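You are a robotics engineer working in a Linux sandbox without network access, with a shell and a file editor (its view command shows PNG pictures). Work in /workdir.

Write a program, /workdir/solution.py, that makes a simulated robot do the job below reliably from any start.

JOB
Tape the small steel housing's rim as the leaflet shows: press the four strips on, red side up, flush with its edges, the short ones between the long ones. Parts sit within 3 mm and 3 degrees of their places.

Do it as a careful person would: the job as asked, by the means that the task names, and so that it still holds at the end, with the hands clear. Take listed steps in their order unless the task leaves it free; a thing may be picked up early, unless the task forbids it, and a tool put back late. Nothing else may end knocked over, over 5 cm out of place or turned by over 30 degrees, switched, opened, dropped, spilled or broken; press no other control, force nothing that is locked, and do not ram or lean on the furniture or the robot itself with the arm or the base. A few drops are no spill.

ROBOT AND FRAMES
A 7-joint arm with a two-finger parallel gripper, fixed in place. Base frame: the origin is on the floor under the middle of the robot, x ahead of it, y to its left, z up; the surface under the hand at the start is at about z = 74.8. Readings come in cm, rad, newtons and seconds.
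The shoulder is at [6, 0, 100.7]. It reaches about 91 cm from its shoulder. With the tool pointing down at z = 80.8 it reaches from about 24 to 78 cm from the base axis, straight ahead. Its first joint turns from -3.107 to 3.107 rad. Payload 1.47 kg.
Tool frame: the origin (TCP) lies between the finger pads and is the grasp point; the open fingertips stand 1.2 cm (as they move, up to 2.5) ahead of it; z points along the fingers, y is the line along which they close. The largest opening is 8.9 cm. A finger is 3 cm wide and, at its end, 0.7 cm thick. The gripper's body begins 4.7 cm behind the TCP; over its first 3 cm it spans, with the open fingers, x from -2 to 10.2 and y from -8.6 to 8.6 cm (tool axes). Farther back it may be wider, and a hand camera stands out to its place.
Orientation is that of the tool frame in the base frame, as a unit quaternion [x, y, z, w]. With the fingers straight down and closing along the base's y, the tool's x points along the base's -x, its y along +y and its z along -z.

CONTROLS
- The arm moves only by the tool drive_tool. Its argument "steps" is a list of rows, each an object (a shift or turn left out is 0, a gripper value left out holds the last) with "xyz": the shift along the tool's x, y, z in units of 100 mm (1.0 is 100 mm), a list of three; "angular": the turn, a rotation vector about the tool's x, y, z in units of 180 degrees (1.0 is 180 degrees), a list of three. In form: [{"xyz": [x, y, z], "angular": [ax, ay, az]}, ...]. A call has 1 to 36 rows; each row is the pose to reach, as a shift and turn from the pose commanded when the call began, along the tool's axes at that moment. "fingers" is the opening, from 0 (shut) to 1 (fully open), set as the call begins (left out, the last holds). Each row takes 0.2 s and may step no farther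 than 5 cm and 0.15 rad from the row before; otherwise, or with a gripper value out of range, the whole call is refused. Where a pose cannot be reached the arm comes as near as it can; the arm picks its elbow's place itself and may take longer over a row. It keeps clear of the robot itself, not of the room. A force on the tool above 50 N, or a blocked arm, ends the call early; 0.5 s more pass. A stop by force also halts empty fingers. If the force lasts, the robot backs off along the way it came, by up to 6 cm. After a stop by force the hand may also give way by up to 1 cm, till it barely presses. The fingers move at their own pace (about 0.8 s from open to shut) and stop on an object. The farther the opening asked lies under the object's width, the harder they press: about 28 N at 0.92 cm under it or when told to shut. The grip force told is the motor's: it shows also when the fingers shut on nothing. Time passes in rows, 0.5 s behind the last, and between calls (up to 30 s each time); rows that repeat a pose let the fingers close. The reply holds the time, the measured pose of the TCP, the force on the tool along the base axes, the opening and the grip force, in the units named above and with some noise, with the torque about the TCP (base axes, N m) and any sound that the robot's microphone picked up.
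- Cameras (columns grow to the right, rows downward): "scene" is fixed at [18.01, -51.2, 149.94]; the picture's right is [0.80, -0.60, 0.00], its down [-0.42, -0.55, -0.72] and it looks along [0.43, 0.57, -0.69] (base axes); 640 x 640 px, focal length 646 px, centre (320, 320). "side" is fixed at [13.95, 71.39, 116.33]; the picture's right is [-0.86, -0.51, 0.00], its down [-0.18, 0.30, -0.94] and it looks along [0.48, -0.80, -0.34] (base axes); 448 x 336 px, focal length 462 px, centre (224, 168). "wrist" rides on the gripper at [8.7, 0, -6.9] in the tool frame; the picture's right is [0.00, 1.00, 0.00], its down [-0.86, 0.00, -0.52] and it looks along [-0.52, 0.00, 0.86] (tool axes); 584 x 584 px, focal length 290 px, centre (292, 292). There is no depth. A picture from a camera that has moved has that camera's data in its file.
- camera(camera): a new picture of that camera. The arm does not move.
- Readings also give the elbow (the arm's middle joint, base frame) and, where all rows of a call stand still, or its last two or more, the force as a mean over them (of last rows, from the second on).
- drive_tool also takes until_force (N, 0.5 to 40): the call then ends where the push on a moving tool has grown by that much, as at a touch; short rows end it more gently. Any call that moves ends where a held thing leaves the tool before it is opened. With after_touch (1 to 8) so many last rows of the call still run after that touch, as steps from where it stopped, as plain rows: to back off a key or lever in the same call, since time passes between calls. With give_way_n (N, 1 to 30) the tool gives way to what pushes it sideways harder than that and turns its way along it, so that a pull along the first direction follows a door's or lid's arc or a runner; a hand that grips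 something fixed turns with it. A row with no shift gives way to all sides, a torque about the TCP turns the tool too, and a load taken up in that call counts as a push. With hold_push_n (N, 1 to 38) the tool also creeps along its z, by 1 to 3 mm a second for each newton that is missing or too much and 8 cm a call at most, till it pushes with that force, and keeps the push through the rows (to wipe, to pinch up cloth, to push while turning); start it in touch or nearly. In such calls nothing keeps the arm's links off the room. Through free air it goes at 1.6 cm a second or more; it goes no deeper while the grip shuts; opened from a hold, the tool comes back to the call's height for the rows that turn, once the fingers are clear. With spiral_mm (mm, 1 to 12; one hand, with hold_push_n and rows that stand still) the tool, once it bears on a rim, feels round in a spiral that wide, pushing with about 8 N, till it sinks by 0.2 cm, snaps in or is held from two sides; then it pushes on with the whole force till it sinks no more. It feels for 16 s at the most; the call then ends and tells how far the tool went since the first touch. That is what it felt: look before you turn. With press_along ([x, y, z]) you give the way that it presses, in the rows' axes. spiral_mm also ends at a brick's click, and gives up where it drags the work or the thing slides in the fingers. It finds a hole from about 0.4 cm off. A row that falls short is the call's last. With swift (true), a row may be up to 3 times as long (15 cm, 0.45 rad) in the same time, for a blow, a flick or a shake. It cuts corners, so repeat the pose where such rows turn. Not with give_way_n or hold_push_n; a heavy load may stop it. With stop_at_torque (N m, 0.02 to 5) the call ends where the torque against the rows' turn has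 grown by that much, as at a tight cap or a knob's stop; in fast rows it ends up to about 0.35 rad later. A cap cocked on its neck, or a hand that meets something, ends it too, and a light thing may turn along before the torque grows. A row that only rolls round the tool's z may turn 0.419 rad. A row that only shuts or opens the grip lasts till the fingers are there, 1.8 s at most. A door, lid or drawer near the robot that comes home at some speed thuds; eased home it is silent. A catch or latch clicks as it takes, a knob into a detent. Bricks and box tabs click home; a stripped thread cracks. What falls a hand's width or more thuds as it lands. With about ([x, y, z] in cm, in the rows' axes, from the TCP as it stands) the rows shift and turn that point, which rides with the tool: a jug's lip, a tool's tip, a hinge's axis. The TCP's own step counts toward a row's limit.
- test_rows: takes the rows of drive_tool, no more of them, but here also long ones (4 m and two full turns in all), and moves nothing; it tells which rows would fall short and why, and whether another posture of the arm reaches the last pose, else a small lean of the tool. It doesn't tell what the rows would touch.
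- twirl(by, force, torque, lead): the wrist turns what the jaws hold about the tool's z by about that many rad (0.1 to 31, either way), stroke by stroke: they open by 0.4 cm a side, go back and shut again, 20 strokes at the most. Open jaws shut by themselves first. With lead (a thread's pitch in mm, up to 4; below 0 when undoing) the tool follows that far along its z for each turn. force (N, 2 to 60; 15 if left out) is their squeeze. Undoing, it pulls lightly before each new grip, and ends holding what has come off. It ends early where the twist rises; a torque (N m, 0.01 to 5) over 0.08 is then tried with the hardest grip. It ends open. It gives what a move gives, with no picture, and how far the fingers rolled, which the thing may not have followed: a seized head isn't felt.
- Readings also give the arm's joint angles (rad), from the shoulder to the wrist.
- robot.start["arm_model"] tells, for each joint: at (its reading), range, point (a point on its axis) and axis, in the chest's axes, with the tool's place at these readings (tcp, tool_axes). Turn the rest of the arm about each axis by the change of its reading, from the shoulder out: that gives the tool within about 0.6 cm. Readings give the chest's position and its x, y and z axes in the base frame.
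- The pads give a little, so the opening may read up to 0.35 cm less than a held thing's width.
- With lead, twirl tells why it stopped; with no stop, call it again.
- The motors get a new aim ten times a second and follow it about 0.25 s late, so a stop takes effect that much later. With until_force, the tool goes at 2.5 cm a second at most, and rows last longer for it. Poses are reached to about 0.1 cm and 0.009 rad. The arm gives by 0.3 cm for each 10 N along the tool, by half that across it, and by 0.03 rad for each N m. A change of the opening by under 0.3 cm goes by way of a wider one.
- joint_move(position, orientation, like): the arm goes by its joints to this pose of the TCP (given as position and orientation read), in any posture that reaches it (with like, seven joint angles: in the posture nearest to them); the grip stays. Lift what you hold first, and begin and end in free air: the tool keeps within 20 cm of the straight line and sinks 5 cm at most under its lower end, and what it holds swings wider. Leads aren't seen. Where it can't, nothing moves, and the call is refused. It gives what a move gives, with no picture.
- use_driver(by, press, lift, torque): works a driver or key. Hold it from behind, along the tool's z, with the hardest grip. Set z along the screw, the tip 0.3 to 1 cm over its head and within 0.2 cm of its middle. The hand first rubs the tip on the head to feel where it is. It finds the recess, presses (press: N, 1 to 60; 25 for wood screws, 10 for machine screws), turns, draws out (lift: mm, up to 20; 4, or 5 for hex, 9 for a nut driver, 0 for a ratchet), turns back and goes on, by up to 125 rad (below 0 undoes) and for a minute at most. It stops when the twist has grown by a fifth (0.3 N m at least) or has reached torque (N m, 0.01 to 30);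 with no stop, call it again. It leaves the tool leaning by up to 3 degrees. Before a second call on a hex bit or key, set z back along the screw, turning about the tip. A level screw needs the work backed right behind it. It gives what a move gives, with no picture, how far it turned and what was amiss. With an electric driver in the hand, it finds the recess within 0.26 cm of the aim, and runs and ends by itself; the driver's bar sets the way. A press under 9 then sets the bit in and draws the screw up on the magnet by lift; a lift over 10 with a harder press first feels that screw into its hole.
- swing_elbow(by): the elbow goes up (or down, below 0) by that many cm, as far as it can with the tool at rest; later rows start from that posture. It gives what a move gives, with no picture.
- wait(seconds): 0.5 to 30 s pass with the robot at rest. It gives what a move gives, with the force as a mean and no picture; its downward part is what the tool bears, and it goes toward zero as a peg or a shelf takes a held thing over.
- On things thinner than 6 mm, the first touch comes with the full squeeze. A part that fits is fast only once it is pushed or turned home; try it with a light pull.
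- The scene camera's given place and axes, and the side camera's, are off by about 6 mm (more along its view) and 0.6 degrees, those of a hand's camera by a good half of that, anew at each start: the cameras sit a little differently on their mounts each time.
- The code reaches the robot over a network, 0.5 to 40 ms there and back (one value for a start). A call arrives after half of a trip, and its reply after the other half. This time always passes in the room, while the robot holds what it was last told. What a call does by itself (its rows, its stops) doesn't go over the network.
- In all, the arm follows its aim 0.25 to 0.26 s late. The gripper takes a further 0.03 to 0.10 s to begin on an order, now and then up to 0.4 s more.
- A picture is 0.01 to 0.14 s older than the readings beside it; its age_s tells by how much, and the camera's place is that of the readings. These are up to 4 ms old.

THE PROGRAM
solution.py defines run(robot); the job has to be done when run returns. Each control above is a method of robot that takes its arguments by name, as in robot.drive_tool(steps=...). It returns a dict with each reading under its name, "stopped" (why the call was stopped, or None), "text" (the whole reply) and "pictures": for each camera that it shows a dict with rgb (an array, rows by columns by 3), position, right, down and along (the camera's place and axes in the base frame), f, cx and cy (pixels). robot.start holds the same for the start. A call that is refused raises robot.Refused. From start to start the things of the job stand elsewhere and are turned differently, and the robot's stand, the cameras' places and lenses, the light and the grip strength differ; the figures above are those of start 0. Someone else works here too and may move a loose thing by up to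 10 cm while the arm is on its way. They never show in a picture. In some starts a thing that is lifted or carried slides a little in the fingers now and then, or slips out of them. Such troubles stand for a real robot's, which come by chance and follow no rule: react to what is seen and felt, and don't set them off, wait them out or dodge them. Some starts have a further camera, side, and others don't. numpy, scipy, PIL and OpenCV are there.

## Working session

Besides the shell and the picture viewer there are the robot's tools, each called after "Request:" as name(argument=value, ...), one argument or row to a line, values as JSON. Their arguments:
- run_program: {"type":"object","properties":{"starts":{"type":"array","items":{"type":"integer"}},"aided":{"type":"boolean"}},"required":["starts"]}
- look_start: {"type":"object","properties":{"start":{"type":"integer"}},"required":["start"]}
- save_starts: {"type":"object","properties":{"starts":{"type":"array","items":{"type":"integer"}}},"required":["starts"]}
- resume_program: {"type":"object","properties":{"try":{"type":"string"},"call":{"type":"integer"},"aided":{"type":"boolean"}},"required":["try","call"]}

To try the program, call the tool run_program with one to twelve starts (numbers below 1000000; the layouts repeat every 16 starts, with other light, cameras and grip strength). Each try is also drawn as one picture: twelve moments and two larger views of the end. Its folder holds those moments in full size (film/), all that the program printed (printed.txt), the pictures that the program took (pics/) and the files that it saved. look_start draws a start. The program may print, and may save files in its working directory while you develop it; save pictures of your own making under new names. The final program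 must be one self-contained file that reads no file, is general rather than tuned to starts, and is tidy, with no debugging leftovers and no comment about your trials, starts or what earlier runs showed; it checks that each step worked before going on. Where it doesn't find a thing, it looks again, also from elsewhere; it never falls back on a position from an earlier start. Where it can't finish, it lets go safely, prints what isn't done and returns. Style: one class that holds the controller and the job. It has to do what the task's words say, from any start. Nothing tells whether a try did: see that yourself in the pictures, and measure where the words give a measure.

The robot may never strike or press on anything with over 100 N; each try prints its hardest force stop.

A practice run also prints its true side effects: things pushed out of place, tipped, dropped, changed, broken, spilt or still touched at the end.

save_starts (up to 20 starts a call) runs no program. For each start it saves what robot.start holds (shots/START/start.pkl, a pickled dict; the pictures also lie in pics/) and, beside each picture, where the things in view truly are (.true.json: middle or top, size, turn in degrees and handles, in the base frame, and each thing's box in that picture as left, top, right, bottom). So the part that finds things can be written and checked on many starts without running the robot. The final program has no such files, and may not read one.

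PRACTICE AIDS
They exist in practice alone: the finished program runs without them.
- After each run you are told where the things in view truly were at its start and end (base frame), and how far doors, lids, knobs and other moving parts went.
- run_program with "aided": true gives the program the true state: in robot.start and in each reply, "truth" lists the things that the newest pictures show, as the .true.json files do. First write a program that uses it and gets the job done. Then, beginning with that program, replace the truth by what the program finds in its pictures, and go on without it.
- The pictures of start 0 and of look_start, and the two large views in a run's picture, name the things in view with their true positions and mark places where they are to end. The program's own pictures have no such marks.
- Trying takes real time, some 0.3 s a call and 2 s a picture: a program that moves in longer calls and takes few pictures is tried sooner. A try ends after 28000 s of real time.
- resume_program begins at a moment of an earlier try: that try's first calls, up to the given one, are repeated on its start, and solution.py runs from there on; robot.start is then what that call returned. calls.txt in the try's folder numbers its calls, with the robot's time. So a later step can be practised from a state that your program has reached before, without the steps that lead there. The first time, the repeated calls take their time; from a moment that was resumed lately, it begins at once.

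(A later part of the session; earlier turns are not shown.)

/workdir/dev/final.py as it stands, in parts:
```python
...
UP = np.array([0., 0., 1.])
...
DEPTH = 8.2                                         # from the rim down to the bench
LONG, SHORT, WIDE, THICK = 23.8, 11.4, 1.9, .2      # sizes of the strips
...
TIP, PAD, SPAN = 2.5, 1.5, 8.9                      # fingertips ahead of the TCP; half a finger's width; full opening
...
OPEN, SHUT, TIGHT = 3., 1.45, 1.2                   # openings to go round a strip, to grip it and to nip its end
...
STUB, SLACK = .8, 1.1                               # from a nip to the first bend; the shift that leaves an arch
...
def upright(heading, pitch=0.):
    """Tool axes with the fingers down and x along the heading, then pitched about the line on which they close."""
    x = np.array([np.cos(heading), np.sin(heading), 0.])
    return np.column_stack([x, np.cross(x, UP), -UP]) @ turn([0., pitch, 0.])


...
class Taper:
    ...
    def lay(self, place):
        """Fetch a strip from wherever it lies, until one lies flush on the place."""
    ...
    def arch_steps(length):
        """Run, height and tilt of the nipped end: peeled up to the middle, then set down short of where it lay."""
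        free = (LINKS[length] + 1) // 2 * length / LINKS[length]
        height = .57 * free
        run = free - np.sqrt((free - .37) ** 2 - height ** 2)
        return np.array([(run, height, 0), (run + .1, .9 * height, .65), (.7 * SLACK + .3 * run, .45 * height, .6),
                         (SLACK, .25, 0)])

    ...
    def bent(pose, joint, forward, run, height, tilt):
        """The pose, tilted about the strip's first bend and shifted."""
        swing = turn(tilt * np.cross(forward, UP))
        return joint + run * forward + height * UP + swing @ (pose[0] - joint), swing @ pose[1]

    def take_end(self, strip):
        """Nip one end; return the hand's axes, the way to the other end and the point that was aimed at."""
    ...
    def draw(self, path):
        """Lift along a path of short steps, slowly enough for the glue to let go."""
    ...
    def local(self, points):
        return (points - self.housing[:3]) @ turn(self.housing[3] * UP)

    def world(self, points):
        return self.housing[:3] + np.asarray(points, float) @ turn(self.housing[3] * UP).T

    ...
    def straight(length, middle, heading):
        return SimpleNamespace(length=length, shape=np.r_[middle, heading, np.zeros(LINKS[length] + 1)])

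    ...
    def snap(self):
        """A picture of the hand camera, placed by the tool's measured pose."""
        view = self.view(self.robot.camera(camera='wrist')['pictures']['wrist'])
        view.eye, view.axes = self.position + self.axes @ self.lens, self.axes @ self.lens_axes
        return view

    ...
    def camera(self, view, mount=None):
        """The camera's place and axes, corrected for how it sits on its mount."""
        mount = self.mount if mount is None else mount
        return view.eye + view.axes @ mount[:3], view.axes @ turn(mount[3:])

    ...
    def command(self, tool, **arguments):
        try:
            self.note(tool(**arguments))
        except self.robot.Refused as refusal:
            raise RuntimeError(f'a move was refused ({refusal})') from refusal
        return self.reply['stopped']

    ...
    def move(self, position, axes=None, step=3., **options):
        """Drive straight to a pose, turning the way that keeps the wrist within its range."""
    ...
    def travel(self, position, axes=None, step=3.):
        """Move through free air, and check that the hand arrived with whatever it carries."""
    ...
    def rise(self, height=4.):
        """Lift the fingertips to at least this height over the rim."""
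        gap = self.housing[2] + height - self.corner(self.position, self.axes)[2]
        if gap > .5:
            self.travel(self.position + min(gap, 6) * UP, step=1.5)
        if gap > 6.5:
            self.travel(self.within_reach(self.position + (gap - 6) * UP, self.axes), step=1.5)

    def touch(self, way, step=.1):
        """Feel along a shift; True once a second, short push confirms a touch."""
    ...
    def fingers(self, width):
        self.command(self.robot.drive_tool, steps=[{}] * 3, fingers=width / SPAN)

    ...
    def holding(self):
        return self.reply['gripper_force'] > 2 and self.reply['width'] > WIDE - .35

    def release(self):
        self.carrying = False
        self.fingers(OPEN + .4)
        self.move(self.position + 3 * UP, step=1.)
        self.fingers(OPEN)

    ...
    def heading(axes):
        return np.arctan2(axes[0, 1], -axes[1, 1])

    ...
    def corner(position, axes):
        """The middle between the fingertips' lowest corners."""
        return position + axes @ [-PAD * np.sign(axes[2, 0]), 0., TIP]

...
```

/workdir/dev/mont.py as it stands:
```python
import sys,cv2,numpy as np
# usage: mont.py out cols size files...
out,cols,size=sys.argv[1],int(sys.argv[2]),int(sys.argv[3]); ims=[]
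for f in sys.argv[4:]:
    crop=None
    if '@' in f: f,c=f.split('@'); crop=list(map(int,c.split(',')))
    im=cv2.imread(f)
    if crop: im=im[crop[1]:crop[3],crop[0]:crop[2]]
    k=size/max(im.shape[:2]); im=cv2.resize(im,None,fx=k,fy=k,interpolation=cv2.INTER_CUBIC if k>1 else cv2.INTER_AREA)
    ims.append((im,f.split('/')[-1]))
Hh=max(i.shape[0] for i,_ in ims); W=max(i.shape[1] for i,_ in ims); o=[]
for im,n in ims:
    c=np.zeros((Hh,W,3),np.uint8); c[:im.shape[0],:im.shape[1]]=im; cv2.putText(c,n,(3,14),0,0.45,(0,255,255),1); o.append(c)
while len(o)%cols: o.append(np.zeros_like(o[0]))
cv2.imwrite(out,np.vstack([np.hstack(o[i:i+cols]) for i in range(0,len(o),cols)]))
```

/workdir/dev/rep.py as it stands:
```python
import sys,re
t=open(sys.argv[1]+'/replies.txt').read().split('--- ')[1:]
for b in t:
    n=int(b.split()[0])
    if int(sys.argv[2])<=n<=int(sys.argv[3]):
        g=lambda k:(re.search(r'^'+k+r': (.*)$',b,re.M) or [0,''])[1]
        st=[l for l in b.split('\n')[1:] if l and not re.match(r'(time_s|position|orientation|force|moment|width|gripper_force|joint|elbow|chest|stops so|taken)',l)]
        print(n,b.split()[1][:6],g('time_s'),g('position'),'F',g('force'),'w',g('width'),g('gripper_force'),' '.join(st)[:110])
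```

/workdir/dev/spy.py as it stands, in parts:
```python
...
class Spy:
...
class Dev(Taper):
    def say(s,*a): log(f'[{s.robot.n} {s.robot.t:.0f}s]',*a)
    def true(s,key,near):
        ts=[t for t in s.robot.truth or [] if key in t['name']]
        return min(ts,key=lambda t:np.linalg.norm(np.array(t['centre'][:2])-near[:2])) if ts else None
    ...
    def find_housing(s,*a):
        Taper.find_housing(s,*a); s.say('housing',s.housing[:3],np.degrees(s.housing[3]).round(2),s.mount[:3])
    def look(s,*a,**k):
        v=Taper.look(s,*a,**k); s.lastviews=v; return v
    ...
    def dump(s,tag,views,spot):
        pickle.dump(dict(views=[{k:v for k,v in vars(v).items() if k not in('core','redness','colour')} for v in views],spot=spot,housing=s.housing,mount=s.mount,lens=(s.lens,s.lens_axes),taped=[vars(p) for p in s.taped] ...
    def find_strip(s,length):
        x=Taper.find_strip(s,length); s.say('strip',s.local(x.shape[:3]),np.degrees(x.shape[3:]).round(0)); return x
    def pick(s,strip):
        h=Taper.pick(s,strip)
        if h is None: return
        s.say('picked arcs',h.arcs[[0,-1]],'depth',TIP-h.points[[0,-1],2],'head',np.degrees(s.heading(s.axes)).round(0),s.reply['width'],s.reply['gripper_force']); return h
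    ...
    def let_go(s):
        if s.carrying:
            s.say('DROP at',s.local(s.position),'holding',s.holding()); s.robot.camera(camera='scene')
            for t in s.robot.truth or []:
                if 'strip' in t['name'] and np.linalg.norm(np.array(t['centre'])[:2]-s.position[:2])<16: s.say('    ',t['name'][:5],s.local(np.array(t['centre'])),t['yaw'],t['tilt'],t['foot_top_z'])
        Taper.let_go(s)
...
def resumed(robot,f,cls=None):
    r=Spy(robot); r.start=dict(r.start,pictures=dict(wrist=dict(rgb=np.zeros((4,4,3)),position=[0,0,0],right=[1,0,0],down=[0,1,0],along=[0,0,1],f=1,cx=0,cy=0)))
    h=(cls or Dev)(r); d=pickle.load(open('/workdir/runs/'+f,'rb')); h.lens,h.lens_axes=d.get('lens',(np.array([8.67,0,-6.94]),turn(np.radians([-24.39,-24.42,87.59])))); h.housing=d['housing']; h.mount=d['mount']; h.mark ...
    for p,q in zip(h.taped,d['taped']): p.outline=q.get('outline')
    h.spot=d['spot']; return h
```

```bash
cd /workdir; for s in 104 113 100; do echo == $s; awk '{d=$2-p; p=$2; if($4=="camera"){if(l!="c")printf "\nCAM@%d ", $1; l="c"; n=0} else {n++; if(n>1){printf "%.0f ", d; l="d"}}}' runs/06[78]_start$s/calls.txt | head -24; done
```

```text
== 104
5 1 
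CAM@4 2 1 4 1 1 2 4 
CAM@23 2 5 1 2 2 3 2 1 2 1 1 
CAM@46 2 1 1 3 1 2 8 8 8 8 2 4 1 1 1 2 1 2 1 2 
CAM@72 2 2 1 2 8 8 8 3 1 2 1 1 2 
CAM@91 2 3 1 2 8 8 8 8 3 4 1 1 2 2 1 2 1 2 
CAM@115 2 3 1 2 8 8 8 3 1 2 1 1 2 
CAM@134 2 3 1 2 8 8 8 8 2 4 1 1 1 2 1 2 1 2 
CAM@164 2 3 1 2 8 8 8 2 2 2 1 1 2 
CAM@183 2 1 1 3 1 2 8 8 8 8 2 4 1 1 2 2 1 2 1 2 
CAM@215 2 3 1 2 8 8 8 3 1 2 1 1 2 
CAM@234 2 3 1 2 8 8 8 3 2 2 1 1 2 
CAM@259 2 1 2 1 2 8 8 8 8 2 2 2 1 2 1 1 2 
CAM@288 2 1 3 1 2 8 8 8 8 3 4 1 1 1 2 1 2 1 2 
CAM@313 2 2 1 2 8 8 8 8 3 4 2 1 1 2 1 2 1 2 
CAM@337 2 5 2 8 2 2 1 2 2 
CAM@352 2 2 1 2 8 8 8 8 2 4 2 1 2 2 1 2 1 2 
CAM@376 2 1 2 1 2 8 8 8 8 3 4 1 1 1 2 1 1 2 1 2 2 
CAM@403 2 5 1 2 8 8 3 2 1 5 4 1 1 1 1 2 1 1 2 
CAM@428 2 1 1 1 2 1 1 1 1 1 1 1 1 2 1 1 1 1 2 1 1 1 2 2 1 1 1 1 1 1 1 1 1 2 1 1 1 2 1 2 
CAM@472 1 5 2 2 1 3 4 2 2 1 1 2 1 1 1 
CAM@497 1 1 1 2 1 1 1 1 1 1 1 1 1 1 1 1 1 1 1 1 1 1 1 1 1 1 1 2 1 1 
CAM@531 1 5 2 2 1 2 2 3 2 1 1 2 1 1 1 
CAM@556 1 1 1 1 2 1 1 1 1 1 1 1 1 1 1 1 1 1 2 1 1 1 1 1 1 1 1 2 1 1 
== 113
5 1 
CAM@4 2 1 4 1 1 2 4 
CAM@23 2 5 1 2 2 2 2 2 1 2 
CAM@45 2 1 5 1 2 8 8 3 2 1 2 2 2 2 1 2 
CAM@67 2 3 1 2 8 8 8 8 2 4 1 1 1 2 1 2 1 2 
CAM@91 2 1 6 2 8 8 3 2 1 2 1 2 1 2 
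CAM@111 2 1 3 1 2 8 8 8 8 3 4 1 2 1 2 1 2 1 2 
CAM@136 2 1 3 1 2 8 8 8 8 2 4 1 1 1 2 1 2 1 2 
CAM@161 2 1 2 1 2 8 8 5 1 2 1 1 2 
CAM@180 2 1 3 1 2 8 8 8 8 2 4 1 1 1 2 1 2 1 2 
CAM@205 2 1 1 3 1 2 8 8 8 8 2 4 2 1 1 2 1 2 1 2 
CAM@231 2 1 5 2 8 8 3 2 1 3 1 2 1 2 
CAM@251 2 3 1 1 2 1 1 2 3 1 1 2 1 1 2 3 1 1 2 1 1 2 1 4 1 2 8 8 3 2 3 3 7 1 1 1 1 1 1 2 2 1 1 2 
CAM@301 2 5 1 2 2 1 2 1 1 2 
CAM@345 2 5 1 2 8 8 3 2 2 3 3 2 4 1 1 1 2 2 1 1 2 
CAM@372 2 1 5 
CAM@481 2 1 4 
CAM@562 1 1 2 1 2 2 1 1 1 3 2 1 2 1 1 1 3 2 1 2 1 1 1 2 1 1 2 1 1 1 1 1 2 1 2 2 2 1 1 2 
CAM@608 2 1 1 
CAM@635 2 1 1 == 100
6 1 
CAM@4 2 1 4 1 1 2 4 
CAM@23 2 5 1 2 2 3 3 1 2 1 1 
CAM@46 2 3 1 2 8 8 8 8 3 4 2 1 1 2 1 2 1 2 
CAM@70 2 2 1 2 2 2 1 2 1 2 
CAM@86 2 2 1 2 8 1 2 1 2 1 2 
CAM@103 2 2 1 2 1 2 1 2 1 2 
CAM@125 2 2 1 2 8 8 8 8 3 4 1 1 2 2 1 2 1 2 
CAM@149 2 1 2 1 2 1 2 1 2 1 2 
CAM@166 2 3 1 2 8 8 8 8 2 4 1 1 2 2 1 2 1 2 
CAM@190 2 5 1 2 8 8 3 2 1 4 4 1 1 1 1 1 2 2 1 1 2 
CAM@217 2 1 1 2 1 1 1 1 1 2 1 1 1 1 1 1 1 1 1 2 1 1 2 2 1 1 1 2 1 1 1 1 1 1 1 1 2 1 2 
CAM@260 2 5 1 2 2 3 3 4 1 1 2 1 1 2 
CAM@284 2 1 1 1 1 1 1 1 2 1 1 1 1 2 1 1 1 1 2 1 1 1 2 2 1 1 1 1 1 1 1 1 1 2 1 1 1 2 1 2 
CAM@328 1 5 2 2 1 3 4 2 2 1 1 2 2 1 1 1 
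CAM@354 1 1 1 2 1 1 1 1 1 1 1 1 1 1 1 1 1 1 1 1 1 1 1 1 1 1 2 1 1 
CAM@387 1 4 2 2 1 2 2 3 2 1 2 2 1 1 1 
CAM@412 1 1 1 1 1 1 1 1 1 1 1 1 1 2 1 1 1 1 1 1 1 1 1 1 1 2 1 1 
CAM@444 1 
```

```bash
cd /workdir; cat >> dev/spy.py <<'E'
def fresh(robot,cls=None):
    r=Spy(robot); a=robot.camera(camera='scene'); b=robot.camera(camera='wrist')
    r.start=dict(b,pictures=dict(scene=a['pictures']['scene'],wrist=b['pictures']['wrist']))
    h=(cls or Dev)(r); h.fingers(OPEN); h.find_housing(); return h
E
cat > dev/x7.py <<'E'

class W(Dev):
    def follow(s,poses,**k):
        r=Dev.follow(s,poses,**k)
        if s.carrying and getattr(s,'watch',0):
            s.robot.camera(camera='scene'); t=s.true('long',s.position)
            s.say('   w',s.local(s.corner(s.position,s.axes)),s.reply['width'],s.reply['gripper_force'],s.reply['force'],s.local(np.array(t['centre'])),t['foot_top_z'],r)
        return r
    def peel(s,strip):
        s.watch=1
        try: return Dev.peel(s,strip)
        finally: s.watch=0; s.robot.camera(camera='scene'); t=s.true('long',s.position); s.say('   after',s.local(np.array(t['centre'])),t['foot_top_z'])
def run(robot):
    global ATTEMPTS
    ATTEMPTS=5
    h=fresh(robot,W)
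    try: h.lay(h.places[0])
    except LookupError as e: h.say(e)
E
cat dev/final.py dev/spy.py dev/x7.py > solution.py
```

```text
(no output)
```

Request:
resume_program(
  try="068_start104",
  call=46,
  aided=true,
)

```text
start 104: the program crashed; ended at 76 s after 2 calls; force stops 0; side effects: none; picture: runs/069_start104/film.png
truly, at the start (base frame, cm): long foam tape strip middle [58.9, 30.1, 77.7], turned -90.0 degrees; long foam tape strip middle [64.9, 28.5, 77.7], turned -90.0 degrees; short foam tape strip middle [58.8, -22.5, 78.1], turned -91.0 degrees; short foam tape strip middle [64.8, -22.9, 78.1], turned -88.0 degrees; small steel housing middle [57.3, 0.3, 78.7], turned -90.0 degrees
truly, at the end (base frame, cm): long foam tape strip middle [52.8, 32.5, 74.5], turned -115.0 degrees; long foam tape strip middle [64.9, 28.5, 77.7], turned -90.0 degrees; short foam tape strip middle [58.8, -22.5, 78.1], turned -91.0 degrees; short foam tape strip middle [64.8, -22.9, 78.1], turned -88.0 degrees; small steel housing middle [57.3, 0.3, 78.7], turned -90.0 degrees
Traceback (most recent call last):
  File "solution.py", line 1258, in run
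    h=fresh(robot,W)
  File "solution.py", line 1242, in fresh
    h=(cls or Dev)(r); h.fingers(OPEN); h.find_housing(); return h
  File "solution.py", line 66, in __init__
    self.note(robot.start)
    ~~~~~~~~~^^^^^^^^^^^^^
  File "solution.py", line 1012, in note
    self.position = np.array(reply['position'], float)
                             ~~~~~^^^^^^^^^^^^
KeyError: 'position'
```

```bash
cd /workdir; sed -i "s/r.start=dict(b,pictures=/r.start=dict(robot.wait(seconds=.5),pictures=/" dev/spy.py; cat dev/final.py dev/spy.py dev/x7.py > solution.py
```

```text
(no output)
```

Request:
resume_program(
  try="068_start104",
  call=46,
  aided=true,
)

```text
start 104: the program ran to its end; ended at 341 s after 148 calls; force stops 0; side effects: none; picture: runs/070_start104/film.png
truly, at the start (base frame, cm): long foam tape strip middle [58.9, 30.1, 77.7], turned -90.0 degrees; long foam tape strip middle [64.9, 28.5, 77.7], turned -90.0 degrees; short foam tape strip middle [58.8, -22.5, 78.1], turned -91.0 degrees; short foam tape strip middle [64.8, -22.9, 78.1], turned -88.0 degrees; small steel housing middle [57.3, 0.3, 78.7], turned -90.0 degrees
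truly, at the end (base frame, cm): long foam tape strip middle [52.8, 32.5, 74.5], turned -115.0 degrees; long foam tape strip middle [50.3, 0.5, 82.3], turned -90.0 degrees; short foam tape strip middle [58.8, -22.5, 78.1], turned -91.0 degrees; short foam tape strip middle [64.8, -22.9, 78.1], turned -88.0 degrees; small steel housing middle [57.3, 0.3, 78.7], turned -90.0 degrees; taping leaflet middle [87.4, -4.7, 87.3], turned -91.0 degrees
near long strip: the strip slipped out of the fingers; trying again
```

```bash
cd /workdir; cut -c1-190 runs/070_start104/log.txt
```

```text
[29 124s] housing [57.3   0.34 82.17] -90.05 [ 0.29 -0.25  0.21]
[35 131s] find at [-27.   2.  -4.] [(23.8, 1.0, 1.0)]
[35 131s] strip [-28.06   7.54  -7.07] [ 90.   0. -26. -34. -33.  -7.  18.  38.  29.]
[40 144s] picked arcs [-4.2 -0.9] depth [1.84 0.37] head 91.0 1.87 16.4
   !! 44 153.4 stopped in row 9: the held thing left the tool; the commanded pose is  [41.41, 12.67, 97.69]
      >> near long strip: the strip slipped out of the fingers; trying again
[44 153s] DROP at [-12.32 -15.91  15.52] holding False
[45 153s]      long  [-20.25 -16.02  -8.07] -89.0 0 [74.0, 74.2]
[54 163s] find at [-18.31 -16.    -6.  ] [(23.8, 1.0, 1.0)]
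[54 163s] strip [-20.29 -16.02  -8.09] [90.  1. -1.  0. -0.  0.  0.  0. -1.]
[54 163s]   peel
[59 173s]   nip True 1.87 [-29.68 -16.09  -8.14] [-0.5, 0.3, -1.0]
[61 181s]    w [-29.5  -16.08  -6.25] 1.87 28.4 [-0.3, -0.5, 0.5] [-20.15 -16.02  -7.07] [74.0, 76.2] None
[63 188s]    w [-28.73 -16.04  -4.48] 1.87 27.5 [-1.7, 0.6, 0.1] [-19.85 -16.02  -6.17] [74.0, 77.9] None
[65 196s]    w [-27.86 -16.05  -2.74] 1.87 27.9 [-1.0, 0.4, 0.1] [-19.35 -16.02  -5.37] [74.0, 79.7] None
[67 204s]    w [-26.96 -16.01  -0.93] 1.87 28.0 [0.2, 0.2, -0.6] [-18.95 -15.92  -4.37] [74.0, 81.5] None
[69 207s]    w [-26.74 -16.02  -0.3 ] 1.87 28.0 [-0.9, -0.3, 0.0] [-18.85 -15.92  -4.07] [74.0, 82.1] None
[71 210s]    w [-28.68 -16.06  -7.8 ] 1.79 28.1 [-0.7, 0.7, -0.2] [-19.75 -16.02  -7.07] [74.0, 76.1] None
[73 212s]    w [-28.58 -16.08  -8.02] 1.79 27.8 [0.2, -1.1, 0.6] [-19.75 -16.02  -7.17] [74.0, 76.1] stopped in row 4: the force on the tool changed by as much as was asked; the commanded po
[75 213s]    w [-28.58 -16.08  -8.03] 1.79 27.6 [0.3, -1.6, 1.2] [-19.75 -16.02  -7.17] [74.0, 76.1] stopped in row 2: the force on the tool changed by as much as was asked; the commanded po
[79 217s]    after [-20.25 -16.02  -8.07] [74.0, 74.2]
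[87 225s] find at [-20.29 -16.02  -8.08] [(23.8, 1.0, 1.0)]
[87 225s] strip [-20.3  -15.99  -7.92] [90.  1.  1. -0.  0.  0.  0.  0.  0.]
[87 225s]   peel
[94 237s]   nip True 1.89 [-11.04 -15.92  -8.15] [-0.4, -0.3, 1.0]
[96 245s]    w [-11.29 -15.96  -6.36] 1.89 28.2 [0.8, -0.5, 0.6] [-20.45 -16.02  -7.17] [74.0, 76.0] None
[98 253s]    w [-11.85 -15.97  -4.53] 1.89 27.7 [0.2, 0.4, -0.3] [-20.75 -16.02  -6.27] [74.0, 77.8] None
[100 261s]    w [-12.77 -15.97  -2.79] 1.89 27.9 [0.5, 0.5, 0.8] [-21.15 -16.02  -5.37] [74.0, 79.6] None
[102 268s]    w [-13.61 -15.95  -0.92] 1.89 28.4 [0.0, -0.1, -0.5] [-21.55 -16.02  -4.47] [74.0, 81.4] None
[104 271s]    w [-13.9  -15.93  -0.45] 1.89 28.2 [-0.6, 1.1, -0.4] [-21.75 -16.02  -4.17] [74.0, 81.9] None
[106 274s]    w [-12.16 -15.93  -7.87] 1.84 27.7 [-0.8, 0.1, 0.1] [-20.85 -16.02  -6.97] [74.0, 76.3] None
[108 276s]    w [-12.12 -15.97  -8.08] 1.84 28.4 [-0.8, -0.1, 2.5] [-20.85 -16.02  -7.07] [74.0, 76.3] stopped in row 5: the force on the tool changed by as much as was asked; the commanded 
[110 277s]    w [-12.12 -15.97  -8.07] 1.84 27.7 [0.1, 0.2, 0.8] [-20.85 -16.02  -7.07] [74.0, 76.3] stopped in row 3: the force on the tool changed by as much as was asked; the commanded po
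[114 282s]    after [-20.85 -16.02  -7.07] [74.0, 76.2]
[122 290s] find at [-20.3  -15.99  -7.92] [(23.8, 0.99, 1.0)]
[122 290s] strip [-20.54 -16.04  -6.96] [ 90.   0.  -1.  34.   2. -33.  -3.  -0.   1.]
[130 321s] picked arcs [-1.7  1.8] depth [2.1  0.22] head 90.0 1.88 19.6
[136 332s]   settled 1 [0.02 0.02 0.06] [ 0.08  0.28 -0.05]
[137 332s]   hand low rel [-0.02  0.48  1.  ] -90.0 1 [-0.7  2.6] 1.88 19.2
[145 341s] INSPECT near long strip [0.23 0.05] H [57.29  0.32] -90.11 seen [0.02 0.22] yaw 0.0 top 0.25 m 1.0 true (array([-0.  ,  0.19]), -90.0, [82.2, 82.4], [57.3, 0.3])
```

```bash
cd /workdir/runs/068_start104/pics; L=$(ls | grep wrist.png | sed -n '14,61p' | awk 'NR%3==2' | head -15); python ../../../dev/mont.py /tmp/m.png 6 260 $L ../../068_start113/pics/29[468]_wrist.png
```

```text
(no output)
```

View /tmp/m.png

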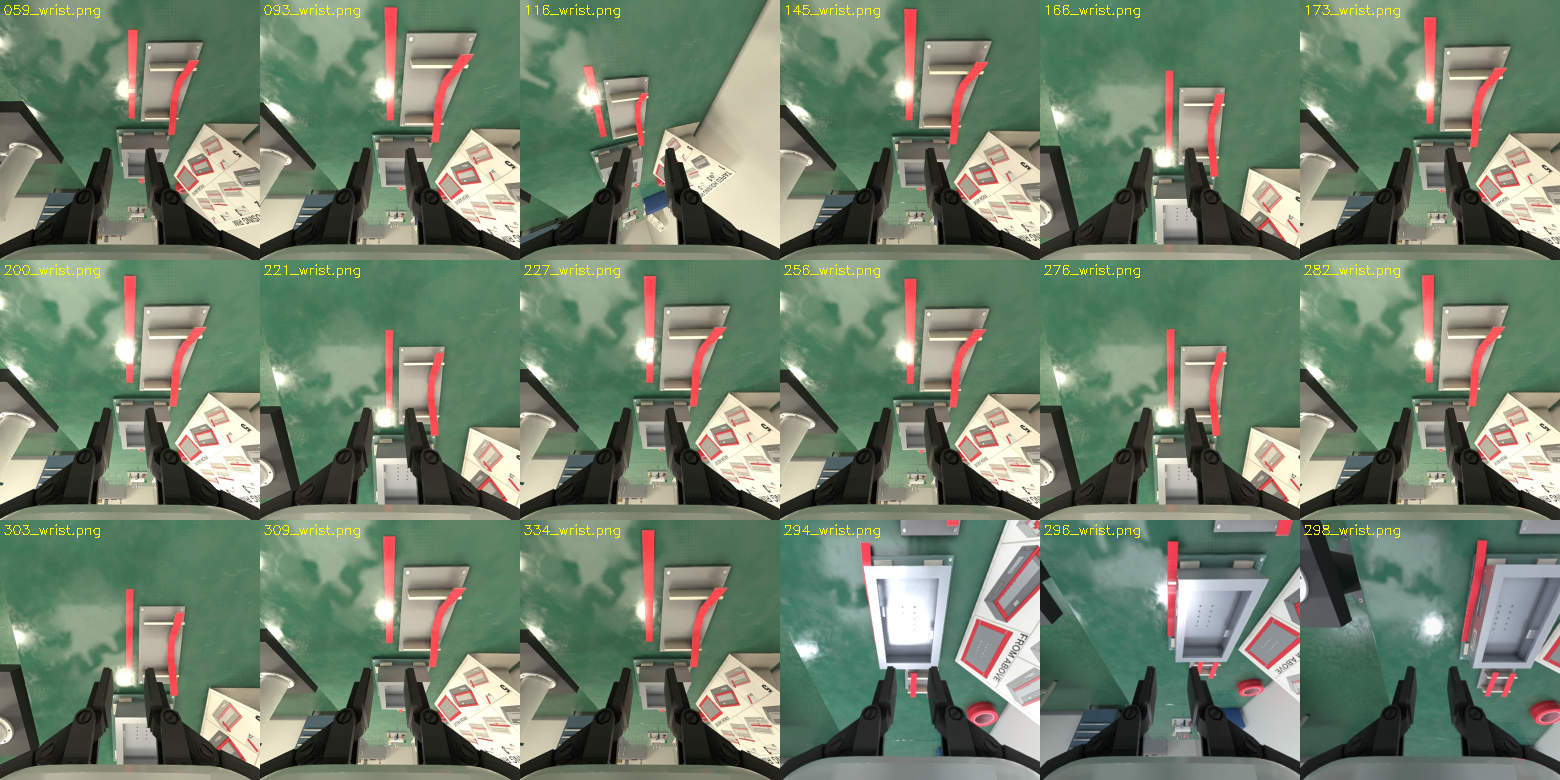

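```bash
cd /workdir; cat > dev/x8.py <<'E'

def run(robot):
    h=Dev(Spy(robot)); h.fingers(OPEN); h.find_housing()
    h.pick(h.find_strip(LONG)); h.rise(14)
    h.travel(h.world([-12,-17,14+TIP]),upright(h.heading(h.axes)))
    h.release(); V=h.look(h.world([-12,-17,-8]),h.heading(h.axes),30.); h.dump('s',V,h.world([-12,-17,-8]))
    h.say(h.true('long',h.position))
E
cat dev/final.py dev/spy.py dev/x8.py > solution.py
```

```text
(no output)
```

Request:
run_program(
  starts=[102],
  aided=true,
)

```text
start 102: the program ran to its end; ended at 81 s after 51 calls; force stops 0; side effects: none; picture: runs/071_start102/film.png
truly, at the start (base frame, cm): long foam tape strip middle [58.9, 20.1, 77.7], turned -90.0 degrees; long foam tape strip middle [64.9, 18.5, 77.7], turned -90.0 degrees; short foam tape strip middle [58.8, -32.5, 78.1], turned -91.0 degrees; short foam tape strip middle [64.8, -32.9, 78.1], turned -88.0 degrees; small steel housing middle [57.3, -9.7, 78.7], turned -90.0 degrees
truly, at the end (base frame, cm): long foam tape strip middle [37.2, 14.2, 74.1], turned -140.0 degrees; long foam tape strip middle [64.9, 18.5, 77.7], turned -90.0 degrees; short foam tape strip middle [58.8, -32.5, 78.1], turned -91.0 degrees; short foam tape strip middle [64.8, -32.9, 78.1], turned -88.0 degrees; small steel housing middle [57.3, -9.7, 78.7], turned -90.0 degrees
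```

```bash
cd /workdir; cut -c1-400 runs/071_start102/log.txt; ls runs/071_start102; tail -2 runs/071_start102/calls.txt
```

```text
[28 44s] housing [57.31 -9.68 82.18] -90.05 [ 0.18 -0.15  0.52]
[34 52s] find at [-27.   2.  -4.] [(23.8, 1.0, 1.0), (23.8, 1.0, 1.0)]
[34 52s] strip [-29.9    1.57  -7.02] [ 89.  -0. -32. -37. -19.   7.  32.  34.  26.]
[39 65s] picked arcs [0.5 3.8] depth [0.39 1.66] head 89.0 1.88 11.3
[51 81s] {'name': 'long foam tape strip', 'centre': [37.2, 14.2, 74.1], 'size': [23.8, 1.9, 0.2], 'yaw': -140.0, 'tilt': 180, 'foot_top_z': [74.0, 74.2]}
calls.txt
f_034.pkl
film
film.png
log.txt
pics
printed.txt
replies.txt
s_051.pkl
solution.py
50 80.8 s drive_tool
51 80.8 s camera
```

```bash
cd /workdir; cat > dev/x8.py <<'E'

def run(robot):
    h=Dev(Spy(robot)); h.fingers(OPEN); h.find_housing()
    h.pick(h.find_strip(LONG)); h.rise(14)
    h.travel(h.world([-12,-18,14+TIP]),upright(h.heading(h.axes)))
    h.travel(h.world([-12,-18,-8+TIP+.3]))
    h.release(); V=h.look(h.world([-12,-17,-8]),h.heading(h.axes),30.); h.dump('s',V,h.world([-12,-17,-8]))
    h.say(h.true('long',h.position))
E
cat dev/final.py dev/spy.py dev/x8.py > solution.py
```

```text
(no output)
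```

Request:
run_program(
  starts=[102],
  aided=true,
)

```text
start 102: the program ran to its end; ended at 85 s after 53 calls; force stops 0; side effects: none; picture: runs/072_start102/film.png
truly, at the start (base frame, cm): long foam tape strip middle [58.9, 20.1, 77.7], turned -90.0 degrees; long foam tape strip middle [64.9, 18.5, 77.7], turned -90.0 degrees; short foam tape strip middle [58.8, -32.5, 78.1], turned -91.0 degrees; short foam tape strip middle [64.8, -32.9, 78.1], turned -88.0 degrees; small steel housing middle [57.3, -9.7, 78.7], turned -90.0 degrees
truly, at the end (base frame, cm): long foam tape strip middle [39.3, 0.3, 74.1], turned -90.0 degrees; long foam tape strip middle [64.9, 18.5, 77.7], turned -90.0 degrees; short foam tape strip middle [58.8, -32.5, 78.1], turned -91.0 degrees; short foam tape strip middle [64.8, -32.9, 78.1], turned -88.0 degrees; small steel housing middle [57.3, -9.7, 78.7], turned -90.0 degrees; taping leaflet middle [84.1, 0.9, 87.3], turned -84.0 degrees
```

```bash
cd /workdir; tail -1 runs/072_start102/log.txt; ls runs/072_start102; tail -1 runs/072_start102/calls.txt
```

```text
[53 85s] {'name': 'long foam tape strip', 'centre': [39.3, 0.3, 74.1], 'size': [23.8, 1.9, 0.2], 'yaw': -90.0, 'tilt': 0, 'foot_top_z': [74.0, 74.2]}
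calls.txt
f_033.pkl
film
film.png
log.txt
pics
printed.txt
replies.txt
s_053.pkl
solution.py
53 85.0 s camera
```

```bash
cd /workdir; cat > dev/x9.py <<'E'

class W(Dev):
    def now(s):
        s.robot.camera(camera='scene'); return s.true('long',s.spot)
    def state(s,tag):
        t=s.now(); s.say('   ',tag,s.local(s.corner(s.position,s.axes)),s.reply['width'],s.reply['force'],'c',s.local(np.array(t['centre'])),t['foot_top_z'],t['tilt'])
    def trial(s,tilt=0,slack=SLACK,wait=0,low=.25):
        t=s.now(); s.say('TRIAL',tilt,slack,wait)
        if t['foot_top_z'][1]>74.6:
            s.say('not flat'); return
        strip=s.straight(LONG,np.r_[t['centre'][:2],74.17],np.radians(t['yaw'])); strip.face=UP; s.floor=.05-DEPTH
        axes, forward, corner = s.take_end(strip)
        start, nip = (s.position, s.axes), s.corner(s.position, s.axes)
        steps = s.arch_steps(LONG); steps[-1]=slack,low+3*np.sin(max(0,tilt)),tilt
        run, height, _ = steps[0]
        shares = np.linspace(0, 1, int(height / .05))[:, None]
        s.draw(s.position + shares * (height * UP + run * np.sin(np.pi / 2 * shares) * forward))
        s.follow([s.bent(start, nip + STUB * forward, forward, *(before + (after - before) * k / count))
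                     for before, after, count in zip(steps, steps[1:], (6, 3, 6)) for k in range(1, count + 1)])
        s.touch(-1.5 * UP); s.state('down')
        if wait: s.command(s.robot.wait,seconds=wait)
        down=(s.position,s.axes)
        s.release(); s.state('after')
        if s.robot.truth and s.true('long',s.spot)['foot_top_z'][1]>74.6:
            p=start[0]+slack*forward
            s.nip(p,start[1]); s.carrying=True
            s.draw(s.position+np.linspace(0,1,30)[:,None]*(1.5*UP)); s.move(start[0]+.2*UP,step=.3); s.touch(-.6*UP); s.release()
def run(robot):
    h=resumed(robot,'072_start102/s_053.pkl',W)
    for v in VARS:
        try: h.trial(**v)
        except RuntimeError as e: h.say('ERR',e); h.let_go()
E
(cat dev/final.py dev/spy.py dev/x9.py; echo "VARS=[{}]*4+[dict(tilt=.26)]*4") > solution.py
```

```text
(no output)
```

Request:
resume_program(
  try="072_start102",
  call=53,
  aided=true,
)

```text
start 102: the program ran to its end; ended at 480 s after 156 calls; force stops 0; side effects: none; picture: runs/073_start102/film.png
truly, at the start (base frame, cm): long foam tape strip middle [58.9, 20.1, 77.7], turned -90.0 degrees; long foam tape strip middle [64.9, 18.5, 77.7], turned -90.0 degrees; short foam tape strip middle [58.8, -32.5, 78.1], turned -91.0 degrees; short foam tape strip middle [64.8, -32.9, 78.1], turned -88.0 degrees; small steel housing middle [57.3, -9.7, 78.7], turned -90.0 degrees
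truly, at the end (base frame, cm): long foam tape strip middle [39.5, 0.0, 74.1], turned -90.0 degrees; long foam tape strip middle [64.9, 18.5, 77.7], turned -90.0 degrees; short foam tape strip middle [58.8, -32.5, 78.1], turned -91.0 degrees; short foam tape strip middle [64.8, -32.9, 78.1], turned -88.0 degrees; small steel housing middle [57.3, -9.7, 78.7], turned -90.0 degrees; taping leaflet middle [84.1, 0.9, 87.3], turned -84.0 degrees
```

```bash
cd /workdir; cut -c1-170 runs/073_start102/log.txt
```

```text
[1 0s] TRIAL 0 1.1 0
[6 94s]   nip True 1.87 [-19.36 -17.87  -8.14] [0.1, 0.1, 0.0]
   !! 9 113.7 stopped in row 19: the held thing left the tool; the commanded pose is [39.51, 9.26, 81.4]
[9 114s] ERR the strip slipped out of the fingers
[9 114s] DROP at [-18.92 -17.84  -0.79] holding False
[10 114s]      long  [ -9.96 -17.94  -8.09] -91.0 0 [74.0, 74.3]
[14 118s] TRIAL 0 1.1 0
[20 129s]   nip True 1.85 [ -0.69 -18.    -8.15] [0.3, -0.3, 0.0]
[29 168s]     down [ -1.8  -17.99  -8.05] 1.89 [-0.4, 0.2, 0.7] c [-10.86 -17.84  -7.19] [74.0, 75.9] 26
[33 173s]     after [ -1.79 -17.98  -5.06] 3.0 [0.4, 0.5, -0.2] c [-10.76 -17.84  -7.29] [74.0, 75.8] 23
[41 186s]   nip True 1.9 [ -1.74 -17.97  -8.16] [-0.1, -0.4, 0.0]
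[49 200s] TRIAL 0 1.1 0
[57 214s]   nip True 1.88 [-19.43 -17.72  -8.16] [-0.3, -0.1, 0.5]
   !! 60 234.3 stopped in row 23: the held thing left the tool; the commanded pose is [39.69, 9.16, 81.64]
[60 234s] ERR the strip slipped out of the fingers
[60 234s] DROP at [-18.82 -17.66  -0.55] holding False
[61 234s]      long  [-10.06 -17.84  -8.09] -91.0 0 [74.0, 74.2]
[65 239s] TRIAL 0 1.1 0
[71 250s]   nip True 1.85 [ -0.78 -18.02  -8.14] [0.6, -0.1, 0.3]
[80 289s]     down [ -1.87 -17.99  -8.03] 1.85 [-0.3, -0.2, -0.5] c [-11.16 -17.94  -7.89] [74.0, 74.6] 0
[84 294s]     after [ -1.85 -18.08  -5.03] 3.02 [0.4, 0.0, 0.3] c [-11.16 -17.94  -8.09] [74.0, 74.2] 0
[85 294s] TRIAL 0.26 1.1 0
[92 306s]   nip True 1.87 [-20.56 -17.8   -8.17] [0.2, -0.9, -0.1]
[101 347s]     down [-19.42 -17.78  -7.99] 1.22 [-0.8, -0.8, 0.2] c [-10.36 -17.84  -8.09] [74.0, 74.2] 0
[105 351s]     after [-19.49 -17.81  -4.98] 3.0 [0.3, 0.0, 0.8] c [-10.36 -17.84  -8.09] [74.0, 74.2] 0
[106 351s] TRIAL 0.26 1.1 0
[113 363s]   nip True 1.89 [ -1.12 -17.93  -8.12] [-0.6, 0.7, 0.1]
   !! 116 381.9 stopped in row 16: the held thing left the tool; the commanded pose is [39.43, -8.12, 81.22]
[116 382s] ERR the strip slipped out of the fingers
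[116 382s] DROP at [ -1.54 -17.91  -0.97] holding False
[117 382s]      long  [-10.36 -17.84  -8.09] -90.0 0 [74.0, 74.3]
[121 386s] TRIAL 0.26 1.1 0
[128 398s]   nip True 1.88 [-19.71 -17.79  -8.16] [-0.2, -0.3, 0.0]
[137 439s]     down [-21.58 -17.85  -7.97] 1.2 [0.5, -0.2, 0.8] c [ -9.66 -17.84  -8.09] [74.0, 74.2] 0
[141 443s]     after [-21.58 -17.83  -4.96] 2.99 [0.4, 0.9, 0.3] c [ -9.66 -17.84  -8.09] [74.0, 74.2] 0
[142 443s] TRIAL 0.26 1.1 0
[149 456s]   nip True 1.88 [ -0.45 -17.84  -8.14] [-0.1, 0.0, 0.3]
   !! 152 476.1 stopped in row 23: the held thing left the tool; the commanded pose is [39.54, -8.7, 81.6]
[152 476s] ERR the strip slipped out of the fingers
[152 476s] DROP at [ -0.96 -17.8   -0.59] holding False
[153 476s]      long  [ -9.66 -17.84  -8.09] -90.0 0 [74.0, 74.2]
```

```bash
cd /workdir; cat > dev/x10.py <<'E'

class W(Dev):
    def now(s):
        s.robot.camera(camera='scene'); return s.true('long',s.spot)
    def state(s,tag):
        t=s.now(); s.say('   ',tag,s.local(s.corner(s.position,s.axes)),s.reply['width'],s.reply['gripper_force'],np.array(s.reply['force'])-s.f0,'c',s.local(np.array(t['centre'])),t['foot_top_z'],t['tilt'])
def run(robot):
    s=resumed(robot,'072_start102/s_053.pkl',W); s.f0=0
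    t=s.now(); strip=s.straight(LONG,np.r_[t['centre'][:2],74.17],np.radians(t['yaw'])); strip.face=UP; s.floor=.05-DEPTH
    axes, forward, corner = s.take_end(strip)
    p0=s.position
    run,height,_=s.arch_steps(LONG)[0]
    for share in np.linspace(0,1,20)[1:]:
        s.move(p0+share*(height * UP + run * np.sin(np.pi / 2 * share) * forward),axes,step=.05)
        s.command(s.robot.wait,seconds=1.); s.state('')
        if not s.holding(): break
    s.snap()
E
(cat dev/final.py dev/spy.py dev/x10.py) > solution.py; grep -l "peel\|nip" dev/e*.py | tr '\n' ' '
```

```text
dev/e22.py dev/e23.py dev/e26.py dev/e27.py dev/e28.py dev/e29.py dev/e6.py dev/e8.py 
```

Request:
resume_program(
  try="072_start102",
  call=53,
  aided=true,
)

```text
start 102: the program ran to its end; ended at 174 s after 64 calls; force stops 0; side effects: rim long is still touched; picture: runs/074_start102/film.png
truly, at the start (base frame, cm): long foam tape strip middle [58.9, 20.1, 77.7], turned -90.0 degrees; long foam tape strip middle [64.9, 18.5, 77.7], turned -90.0 degrees; short foam tape strip middle [58.8, -32.5, 78.1], turned -91.0 degrees; short foam tape strip middle [64.8, -32.9, 78.1], turned -88.0 degrees; small steel housing middle [57.3, -9.7, 78.7], turned -90.0 degrees
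truly, at the end (base frame, cm): long foam tape strip middle [39.4, -1.2, 78.0], turned -91.0 degrees; long foam tape strip middle [64.9, 18.5, 77.7], turned -90.0 degrees; short foam tape strip middle [58.8, -32.5, 78.1], turned -91.0 degrees; short foam tape strip middle [64.8, -32.9, 78.1], turned -88.0 degrees; small steel housing middle [57.3, -9.7, 78.7], turned -90.0 degrees; taping leaflet middle [84.1, 0.9, 87.3], turned -84.0 degrees
```

```bash
cd /workdir; cut -c1-170 runs/074_start102/log.txt; tail -22 runs/074_start102/replies.txt | cut -c1-600
```

```text
[6 94s]   nip True 1.88 [-19.32 -17.86  -8.15] [1.1, -0.6, 0.4]
[9 98s]      [-19.29 -17.89  -7.76] 1.88 20.0 [ 0.1 -0.8 -0.5] c [ -9.96 -17.94  -7.89] [74.0, 74.6] 0
[12 102s]      [-19.27 -17.88  -7.38] 1.88 19.1 [-0.9 -0.3  1.2] c [ -9.96 -17.94  -7.69] [74.0, 75.0] 1
[15 106s]      [-19.15 -17.89  -6.88] 1.88 19.5 [-0.9 -0.1 -1.4] c [ -9.86 -17.94  -7.39] [74.0, 75.5] 0
[18 110s]      [-19.15 -17.86  -6.51] 1.88 19.8 [-1.2 -0.1 -0.7] c [ -9.86 -17.94  -7.19] [74.0, 75.9] 3
[21 114s]      [-19.   -17.82  -6.15] 1.88 20.1 [-1.4  0.4  0.1] c [ -9.86 -17.94  -7.09] [74.0, 76.3] 0
[24 119s]      [-18.89 -17.89  -5.66] 1.88 19.9 [-0.9  0.  -0.2] c [ -9.76 -17.94  -6.79] [74.0, 76.7] 2
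[27 123s]      [-18.75 -17.82  -5.3 ] 1.88 19.6 [ 0.6 -1.1 -0.1] c [ -9.66 -17.94  -6.59] [74.0, 77.1] 5
[30 127s]      [-18.53 -17.78  -4.88] 1.88 19.2 [ 0.1 -0.1 -0.5] c [ -9.56 -17.84  -6.39] [74.0, 77.5] 4
[33 132s]      [-18.4 -17.9  -4.5] 1.88 15.3 [ 1.7 -0.2  0.4] c [ -9.46 -17.94  -6.29] [74.0, 77.9] 5
[36 136s]      [-18.24 -17.86  -4.02] 1.88 15.0 [-0.4 -0.5 -0.1] c [ -9.36 -17.94  -5.99] [74.0, 78.4] 10
[39 140s]      [-17.97 -17.88  -3.7 ] 1.88 15.2 [-1.9  0.   0. ] c [ -9.26 -17.94  -5.89] [74.0, 78.7] 8
[42 144s]      [-17.69 -17.87  -3.29] 1.88 15.1 [-0.6 -0.6  0.4] c [ -9.16 -17.94  -5.69] [74.0, 79.1] 10
[45 149s]      [-17.65 -17.86  -2.81] 1.88 15.1 [-0.8  0.9 -0.5] c [ -9.06 -17.94  -5.39] [74.0, 79.6] 20
[48 153s]      [-17.33 -17.86  -2.45] 1.88 15.3 [ 0.6 -0.3  0.1] c [ -8.96 -17.94  -5.19] [74.0, 79.9] 19
[51 157s]      [-17.2  -17.81  -2.05] 1.88 14.0 [-0.9 -0.4  0.8] c [ -8.86 -17.94  -4.99] [74.0, 80.3] 28
[54 161s]      [-16.99 -17.87  -1.59] 1.88 15.3 [-0.6 -0.2 -0.6] c [ -8.76 -17.94  -4.79] [74.0, 80.8] 28
[57 166s]      [-16.74 -17.86  -1.14] 1.88 14.8 [-1.3  0.2  0.1] c [ -8.66 -17.94  -4.59] [74.0, 81.2] 31
[60 169s]      [-16.59 -17.84  -0.93] 1.88 14.7 [-0.7  0.2  0.2] c [ -8.56 -17.94  -4.49] [74.0, 81.4] 33
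[63 174s]      [-16.45 -17.84  -0.29] 1.88 14.3 [-0.6 -0.1 -0.2] c [ -8.46 -17.94  -4.19] [74.0, 82.1] 37
joint angles: [0.058, -0.229, 0.049, 2.679, 0.424, 0.71, -1.794]
elbow: [4.28, 0.34, 130.29]
joints allow a turn about the tool's z of: [5.236, -1.396]
chest position: [0.01, -0.01, 100.7]
chest axes: [[1.0, 0.0, 0.0], [0.0, 1.0, 0.0], [0.0, 0.0, 1.0]]
--- 62 wait {'seconds': 1.0}
time_s: 174.1
position: [39.51, 7.59, 84.7]
orientation: [0.7, 0.702, 0.092, -0.093]
force: [-0.6, -0.1, -0.2]
mean force: [-0.34, -0.06, 0.02]
moment: [0.03, 0.02, -0.01]
width: 1.88
gripper_force: 14.3
joint angles: [0.058, -0.229, 0.049, 2.679, 0.424, 0.71, -1.794]
elbow: [4.28, 0.34, 130.29]
chest position: [0.01, -0.01, 100.7]
chest axes: [[1.0, 0.0, 0.0], [0.0, 1.0, 0.0], [0.0, 0.0, 1.0]]
--- 63 camera {'camera': 'scene'}
taken
--- 64 camera {'camera': 'wrist'}
taken
```

```bash
cd /workdir; grep "mean force" runs/074_start102/replies.txt | tr '\n' ' '; echo; python dev/rep.py runs/073_start102 1 30 | cut -c1-150; cat dev/e29.py | tail -50
```

```text
mean force: [-0.01, 0.31, 0.13] mean force: [0.15, -0.4, -0.27] mean force: [-0.12, -0.34, 0.16] mean force: [-0.32, 0.08, -0.04] mean force: [-1.56, 0.24, 0.08] mean force: [-2.05, 0.22, -0.06] mean force: [-1.63, 0.07, -0.01] mean force: [0.62, 0.06, -0.04] mean force: [0.24, -0.06, -0.03] mean force: [1.15, 0.15, 0.12] mean force: [-0.71, -0.09, -0.19] mean force: [-0.43, 0.12, 0.13] mean force: [-0.16, -0.02, -0.19] mean force: [-1.81, 0.09, -0.03] mean force: [-0.37, 0.22, -0.05] mean force: [0.05, -0.26, -0.13] mean force: [0.13, -0.07, -0.06] mean force: [-0.37, 0.03, 0.01] mean force: [-0.56, -0.16, 0.03] mean force: [-0.34, -0.06, 0.02] 
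1 camera   F  w   
2 drive_ 86.8 [39.27, 10.39, 87.94] F [0.5, -0.1, 1.0] w 3.0 0.2 
3 drive_ 88.6 [39.42, 10.43, 77.98] F [0.5, 0.6, -0.2] w 3.0 0.2 
4 drive_ 91.2 [39.49, 10.51, 76.82] F [0.4, -0.2, 0.8] w 2.96 0.1 stopped in row 11: the force on the tool changed by as much as was asked; the comman
5 drive_ 92.5 [39.53, 10.51, 76.82] F [-0.6, 0.6, 0.6] w 2.96 0.1 stopped in row 4: the force on the tool changed by as much as was asked; the command
6 drive_ 94.0 [39.49, 10.51, 76.85] F [0.1, 0.1, 0.0] w 1.87 15.0 mean force: [-0.52, 0.14, 0.43]
7 drive_ 101.7 [39.48, 10.24, 78.59] F [0.1, -3.7, -1.2] w 1.87 14.9 
8 drive_ 109.5 [39.46, 9.51, 80.4] F [0.2, -5.2, -2.9] w 1.87 15.1 
9 drive_ 113.7 [39.51, 9.26, 81.4] F [-0.2, 1.2, 0.1] w 1.21 0.0 stopped in row 19: the held thing left the tool; the commanded pose is now the measur
10 camera   F  w   
11 drive_ 115.0 [39.51, 9.26, 81.4] F [-0.3, 0.8, 0.9] w 3.4 0.0 mean force: [0.05, 0.18, -0.09]
12 drive_ 116.5 [39.51, 9.23, 84.34] F [0.2, -0.5, -1.1] w 3.4 0.0 
13 drive_ 117.9 [39.51, 9.23, 84.34] F [1.2, 0.3, 0.1] w 2.99 0.0 mean force: [-0.05, -0.23, -0.02]
14 camera   F  w   
15 drive_ 119.5 [39.45, 9.24, 89.02] F [-0.1, -0.7, -0.3] w 2.99 0.0 
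16 drive_ 121.6 [39.22, -9.77, 87.98] F [-0.1, -0.2, 0.7] w 2.99 0.1 
17 drive_ 123.5 [39.31, -9.78, 77.95] F [0.3, 0.3, 0.8] w 2.99 0.1 
18 drive_ 126.2 [39.35, -9.79, 76.8] F [0.2, 1.0, 1.1] w 2.99 0.1 stopped in row 11: the force on the tool changed by as much as was asked; the comman
19 drive_ 127.2 [39.35, -9.78, 76.8] F [0.2, 0.1, 0.7] w 2.99 0.1 stopped in row 2: the force on the tool changed by as much as was asked; the command
20 drive_ 128.9 [39.33, -9.78, 76.84] F [0.3, -0.3, 0.0] w 1.85 14.4 mean force: [-0.04, -0.2, 0.05]
21 drive_ 136.7 [39.28, -9.51, 78.65] F [0.8, -0.8, 0.2] w 1.85 14.8 
22 drive_ 144.4 [39.32, -8.86, 80.43] F [-0.4, 0.1, 0.4] w 1.85 14.9 
23 drive_ 152.1 [39.33, -8.04, 82.26] F [-0.5, -0.3, 0.3] w 1.85 15.0 
24 drive_ 159.9 [39.36, -7.08, 84.02] F [0.0, -1.1, 1.1] w 1.85 14.4 
25 drive_ 162.6 [39.38, -6.87, 84.55] F [0.1, -0.6, 0.8] w 1.85 15.0 
26 drive_ 166.1 [39.33, -8.64, 77.18] F [0.0, 0.9, -0.1] w 1.83 14.0 
27 drive_ 167.4 [39.33, -8.66, 76.94] F [0.0, 0.0, 1.2] w 1.83 14.3 stopped in row 4: the force on the tool changed by as much as was asked; the comma
28 drive_ 168.5 [39.33, -8.67, 76.94] F [-0.4, 0.2, 0.7] w 1.89 14.2 stopped in row 3: the force on the tool changed by as much as was asked; the comm
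29 camera   F  w   
30 drive_ 169.9 [39.34, -8.67, 76.94] F [-0.7, 0.4, -1.4] w 3.41 0.0 mean force: [-0.02, -0.02, 0.04]
class X(Dev):
    def st(s,tag):
        s.snap(); t=s.true('strip',s.position); s.say(tag,s.corner(s.position,s.axes),t['centre'],t['yaw'],t['tilt'],t['foot_top_z'],'w',s.reply['width'],s.reply['gripper_force'],s.reply['force'])
    def draw(s,*a):
        n=s.robot.n
        try: Dev.draw(s,*a)
        finally: s.st(f'   drawn in {s.robot.n-n}')
    def peel(self, strip):
        end, middle, axes, inward = self.plan_peel(strip)
        self.approach(end + 2 * UP, axes)
        self.nip(end, axes)
        start = self.position; R0=self.axes; l=strip.length/LINKS[strip.length]
        J=self.corner(start,R0)+.8*inward; arm=start-J; across=np.cross(inward,UP)
        def pose(x,h,t): R=turn(t*across); return J+x*inward+h*UP+R@arm,R@R0
        self.draw(inward, strip.length)
        way = self.position - start; x,h=way@inward,way[2]
        sl,tilt=self.slack
        keys=np.array([(x,h,0),(x,h*.85,tilt),(sl+.3*(x-sl),h*.35,tilt*.9),(sl,0.0,0)])
        rows=[pose(*(a+(b-a)*k/n)) for a,b,n in zip(keys,keys[1:],(6,3,6)) for k in range(1,n+1)]
        self.follow(rows+rows[-1:]); self.st('   landed')
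        self.carrying = False
        self.follow([(self.position,self.axes)],fingers=OPEN/SPAN); self.st('   open')
        self.move(self.position+4*UP); self.st('   up'); self.robot.camera(camera='scene')
        for w in (1,2,4,8): self.note(self.robot.wait(seconds=w)); self.st(f'   +{w}')
        return SimpleNamespace(points=np.zeros((2,3)), arcs=np.zeros(2), length=strip.length, droop=0.)
def run(robot):
  h=resumed(robot,FILE,X); h.fingers(OPEN)
  for L,u,z in JOBS:
    for h.slack in SLACKS:
      try:
        h.hints[L].append((h.world([u,-17,-8]),h.heading(h.axes),12+.8*L))
        strip=h.find_strip(L); hold=h.pick(strip)
        if h.carrying: h.draw(np.zeros(3),L); h.rise(z); h.st('risen'); h.travel(np.r_[h.world([u,-17,0])[:2],h.position[2]],step=2.); h.travel(h.position-9*UP)
        h.fingers(OPEN); h.carrying=False
      except Exception as e: h.say(repr(e)); h.let_go()
```

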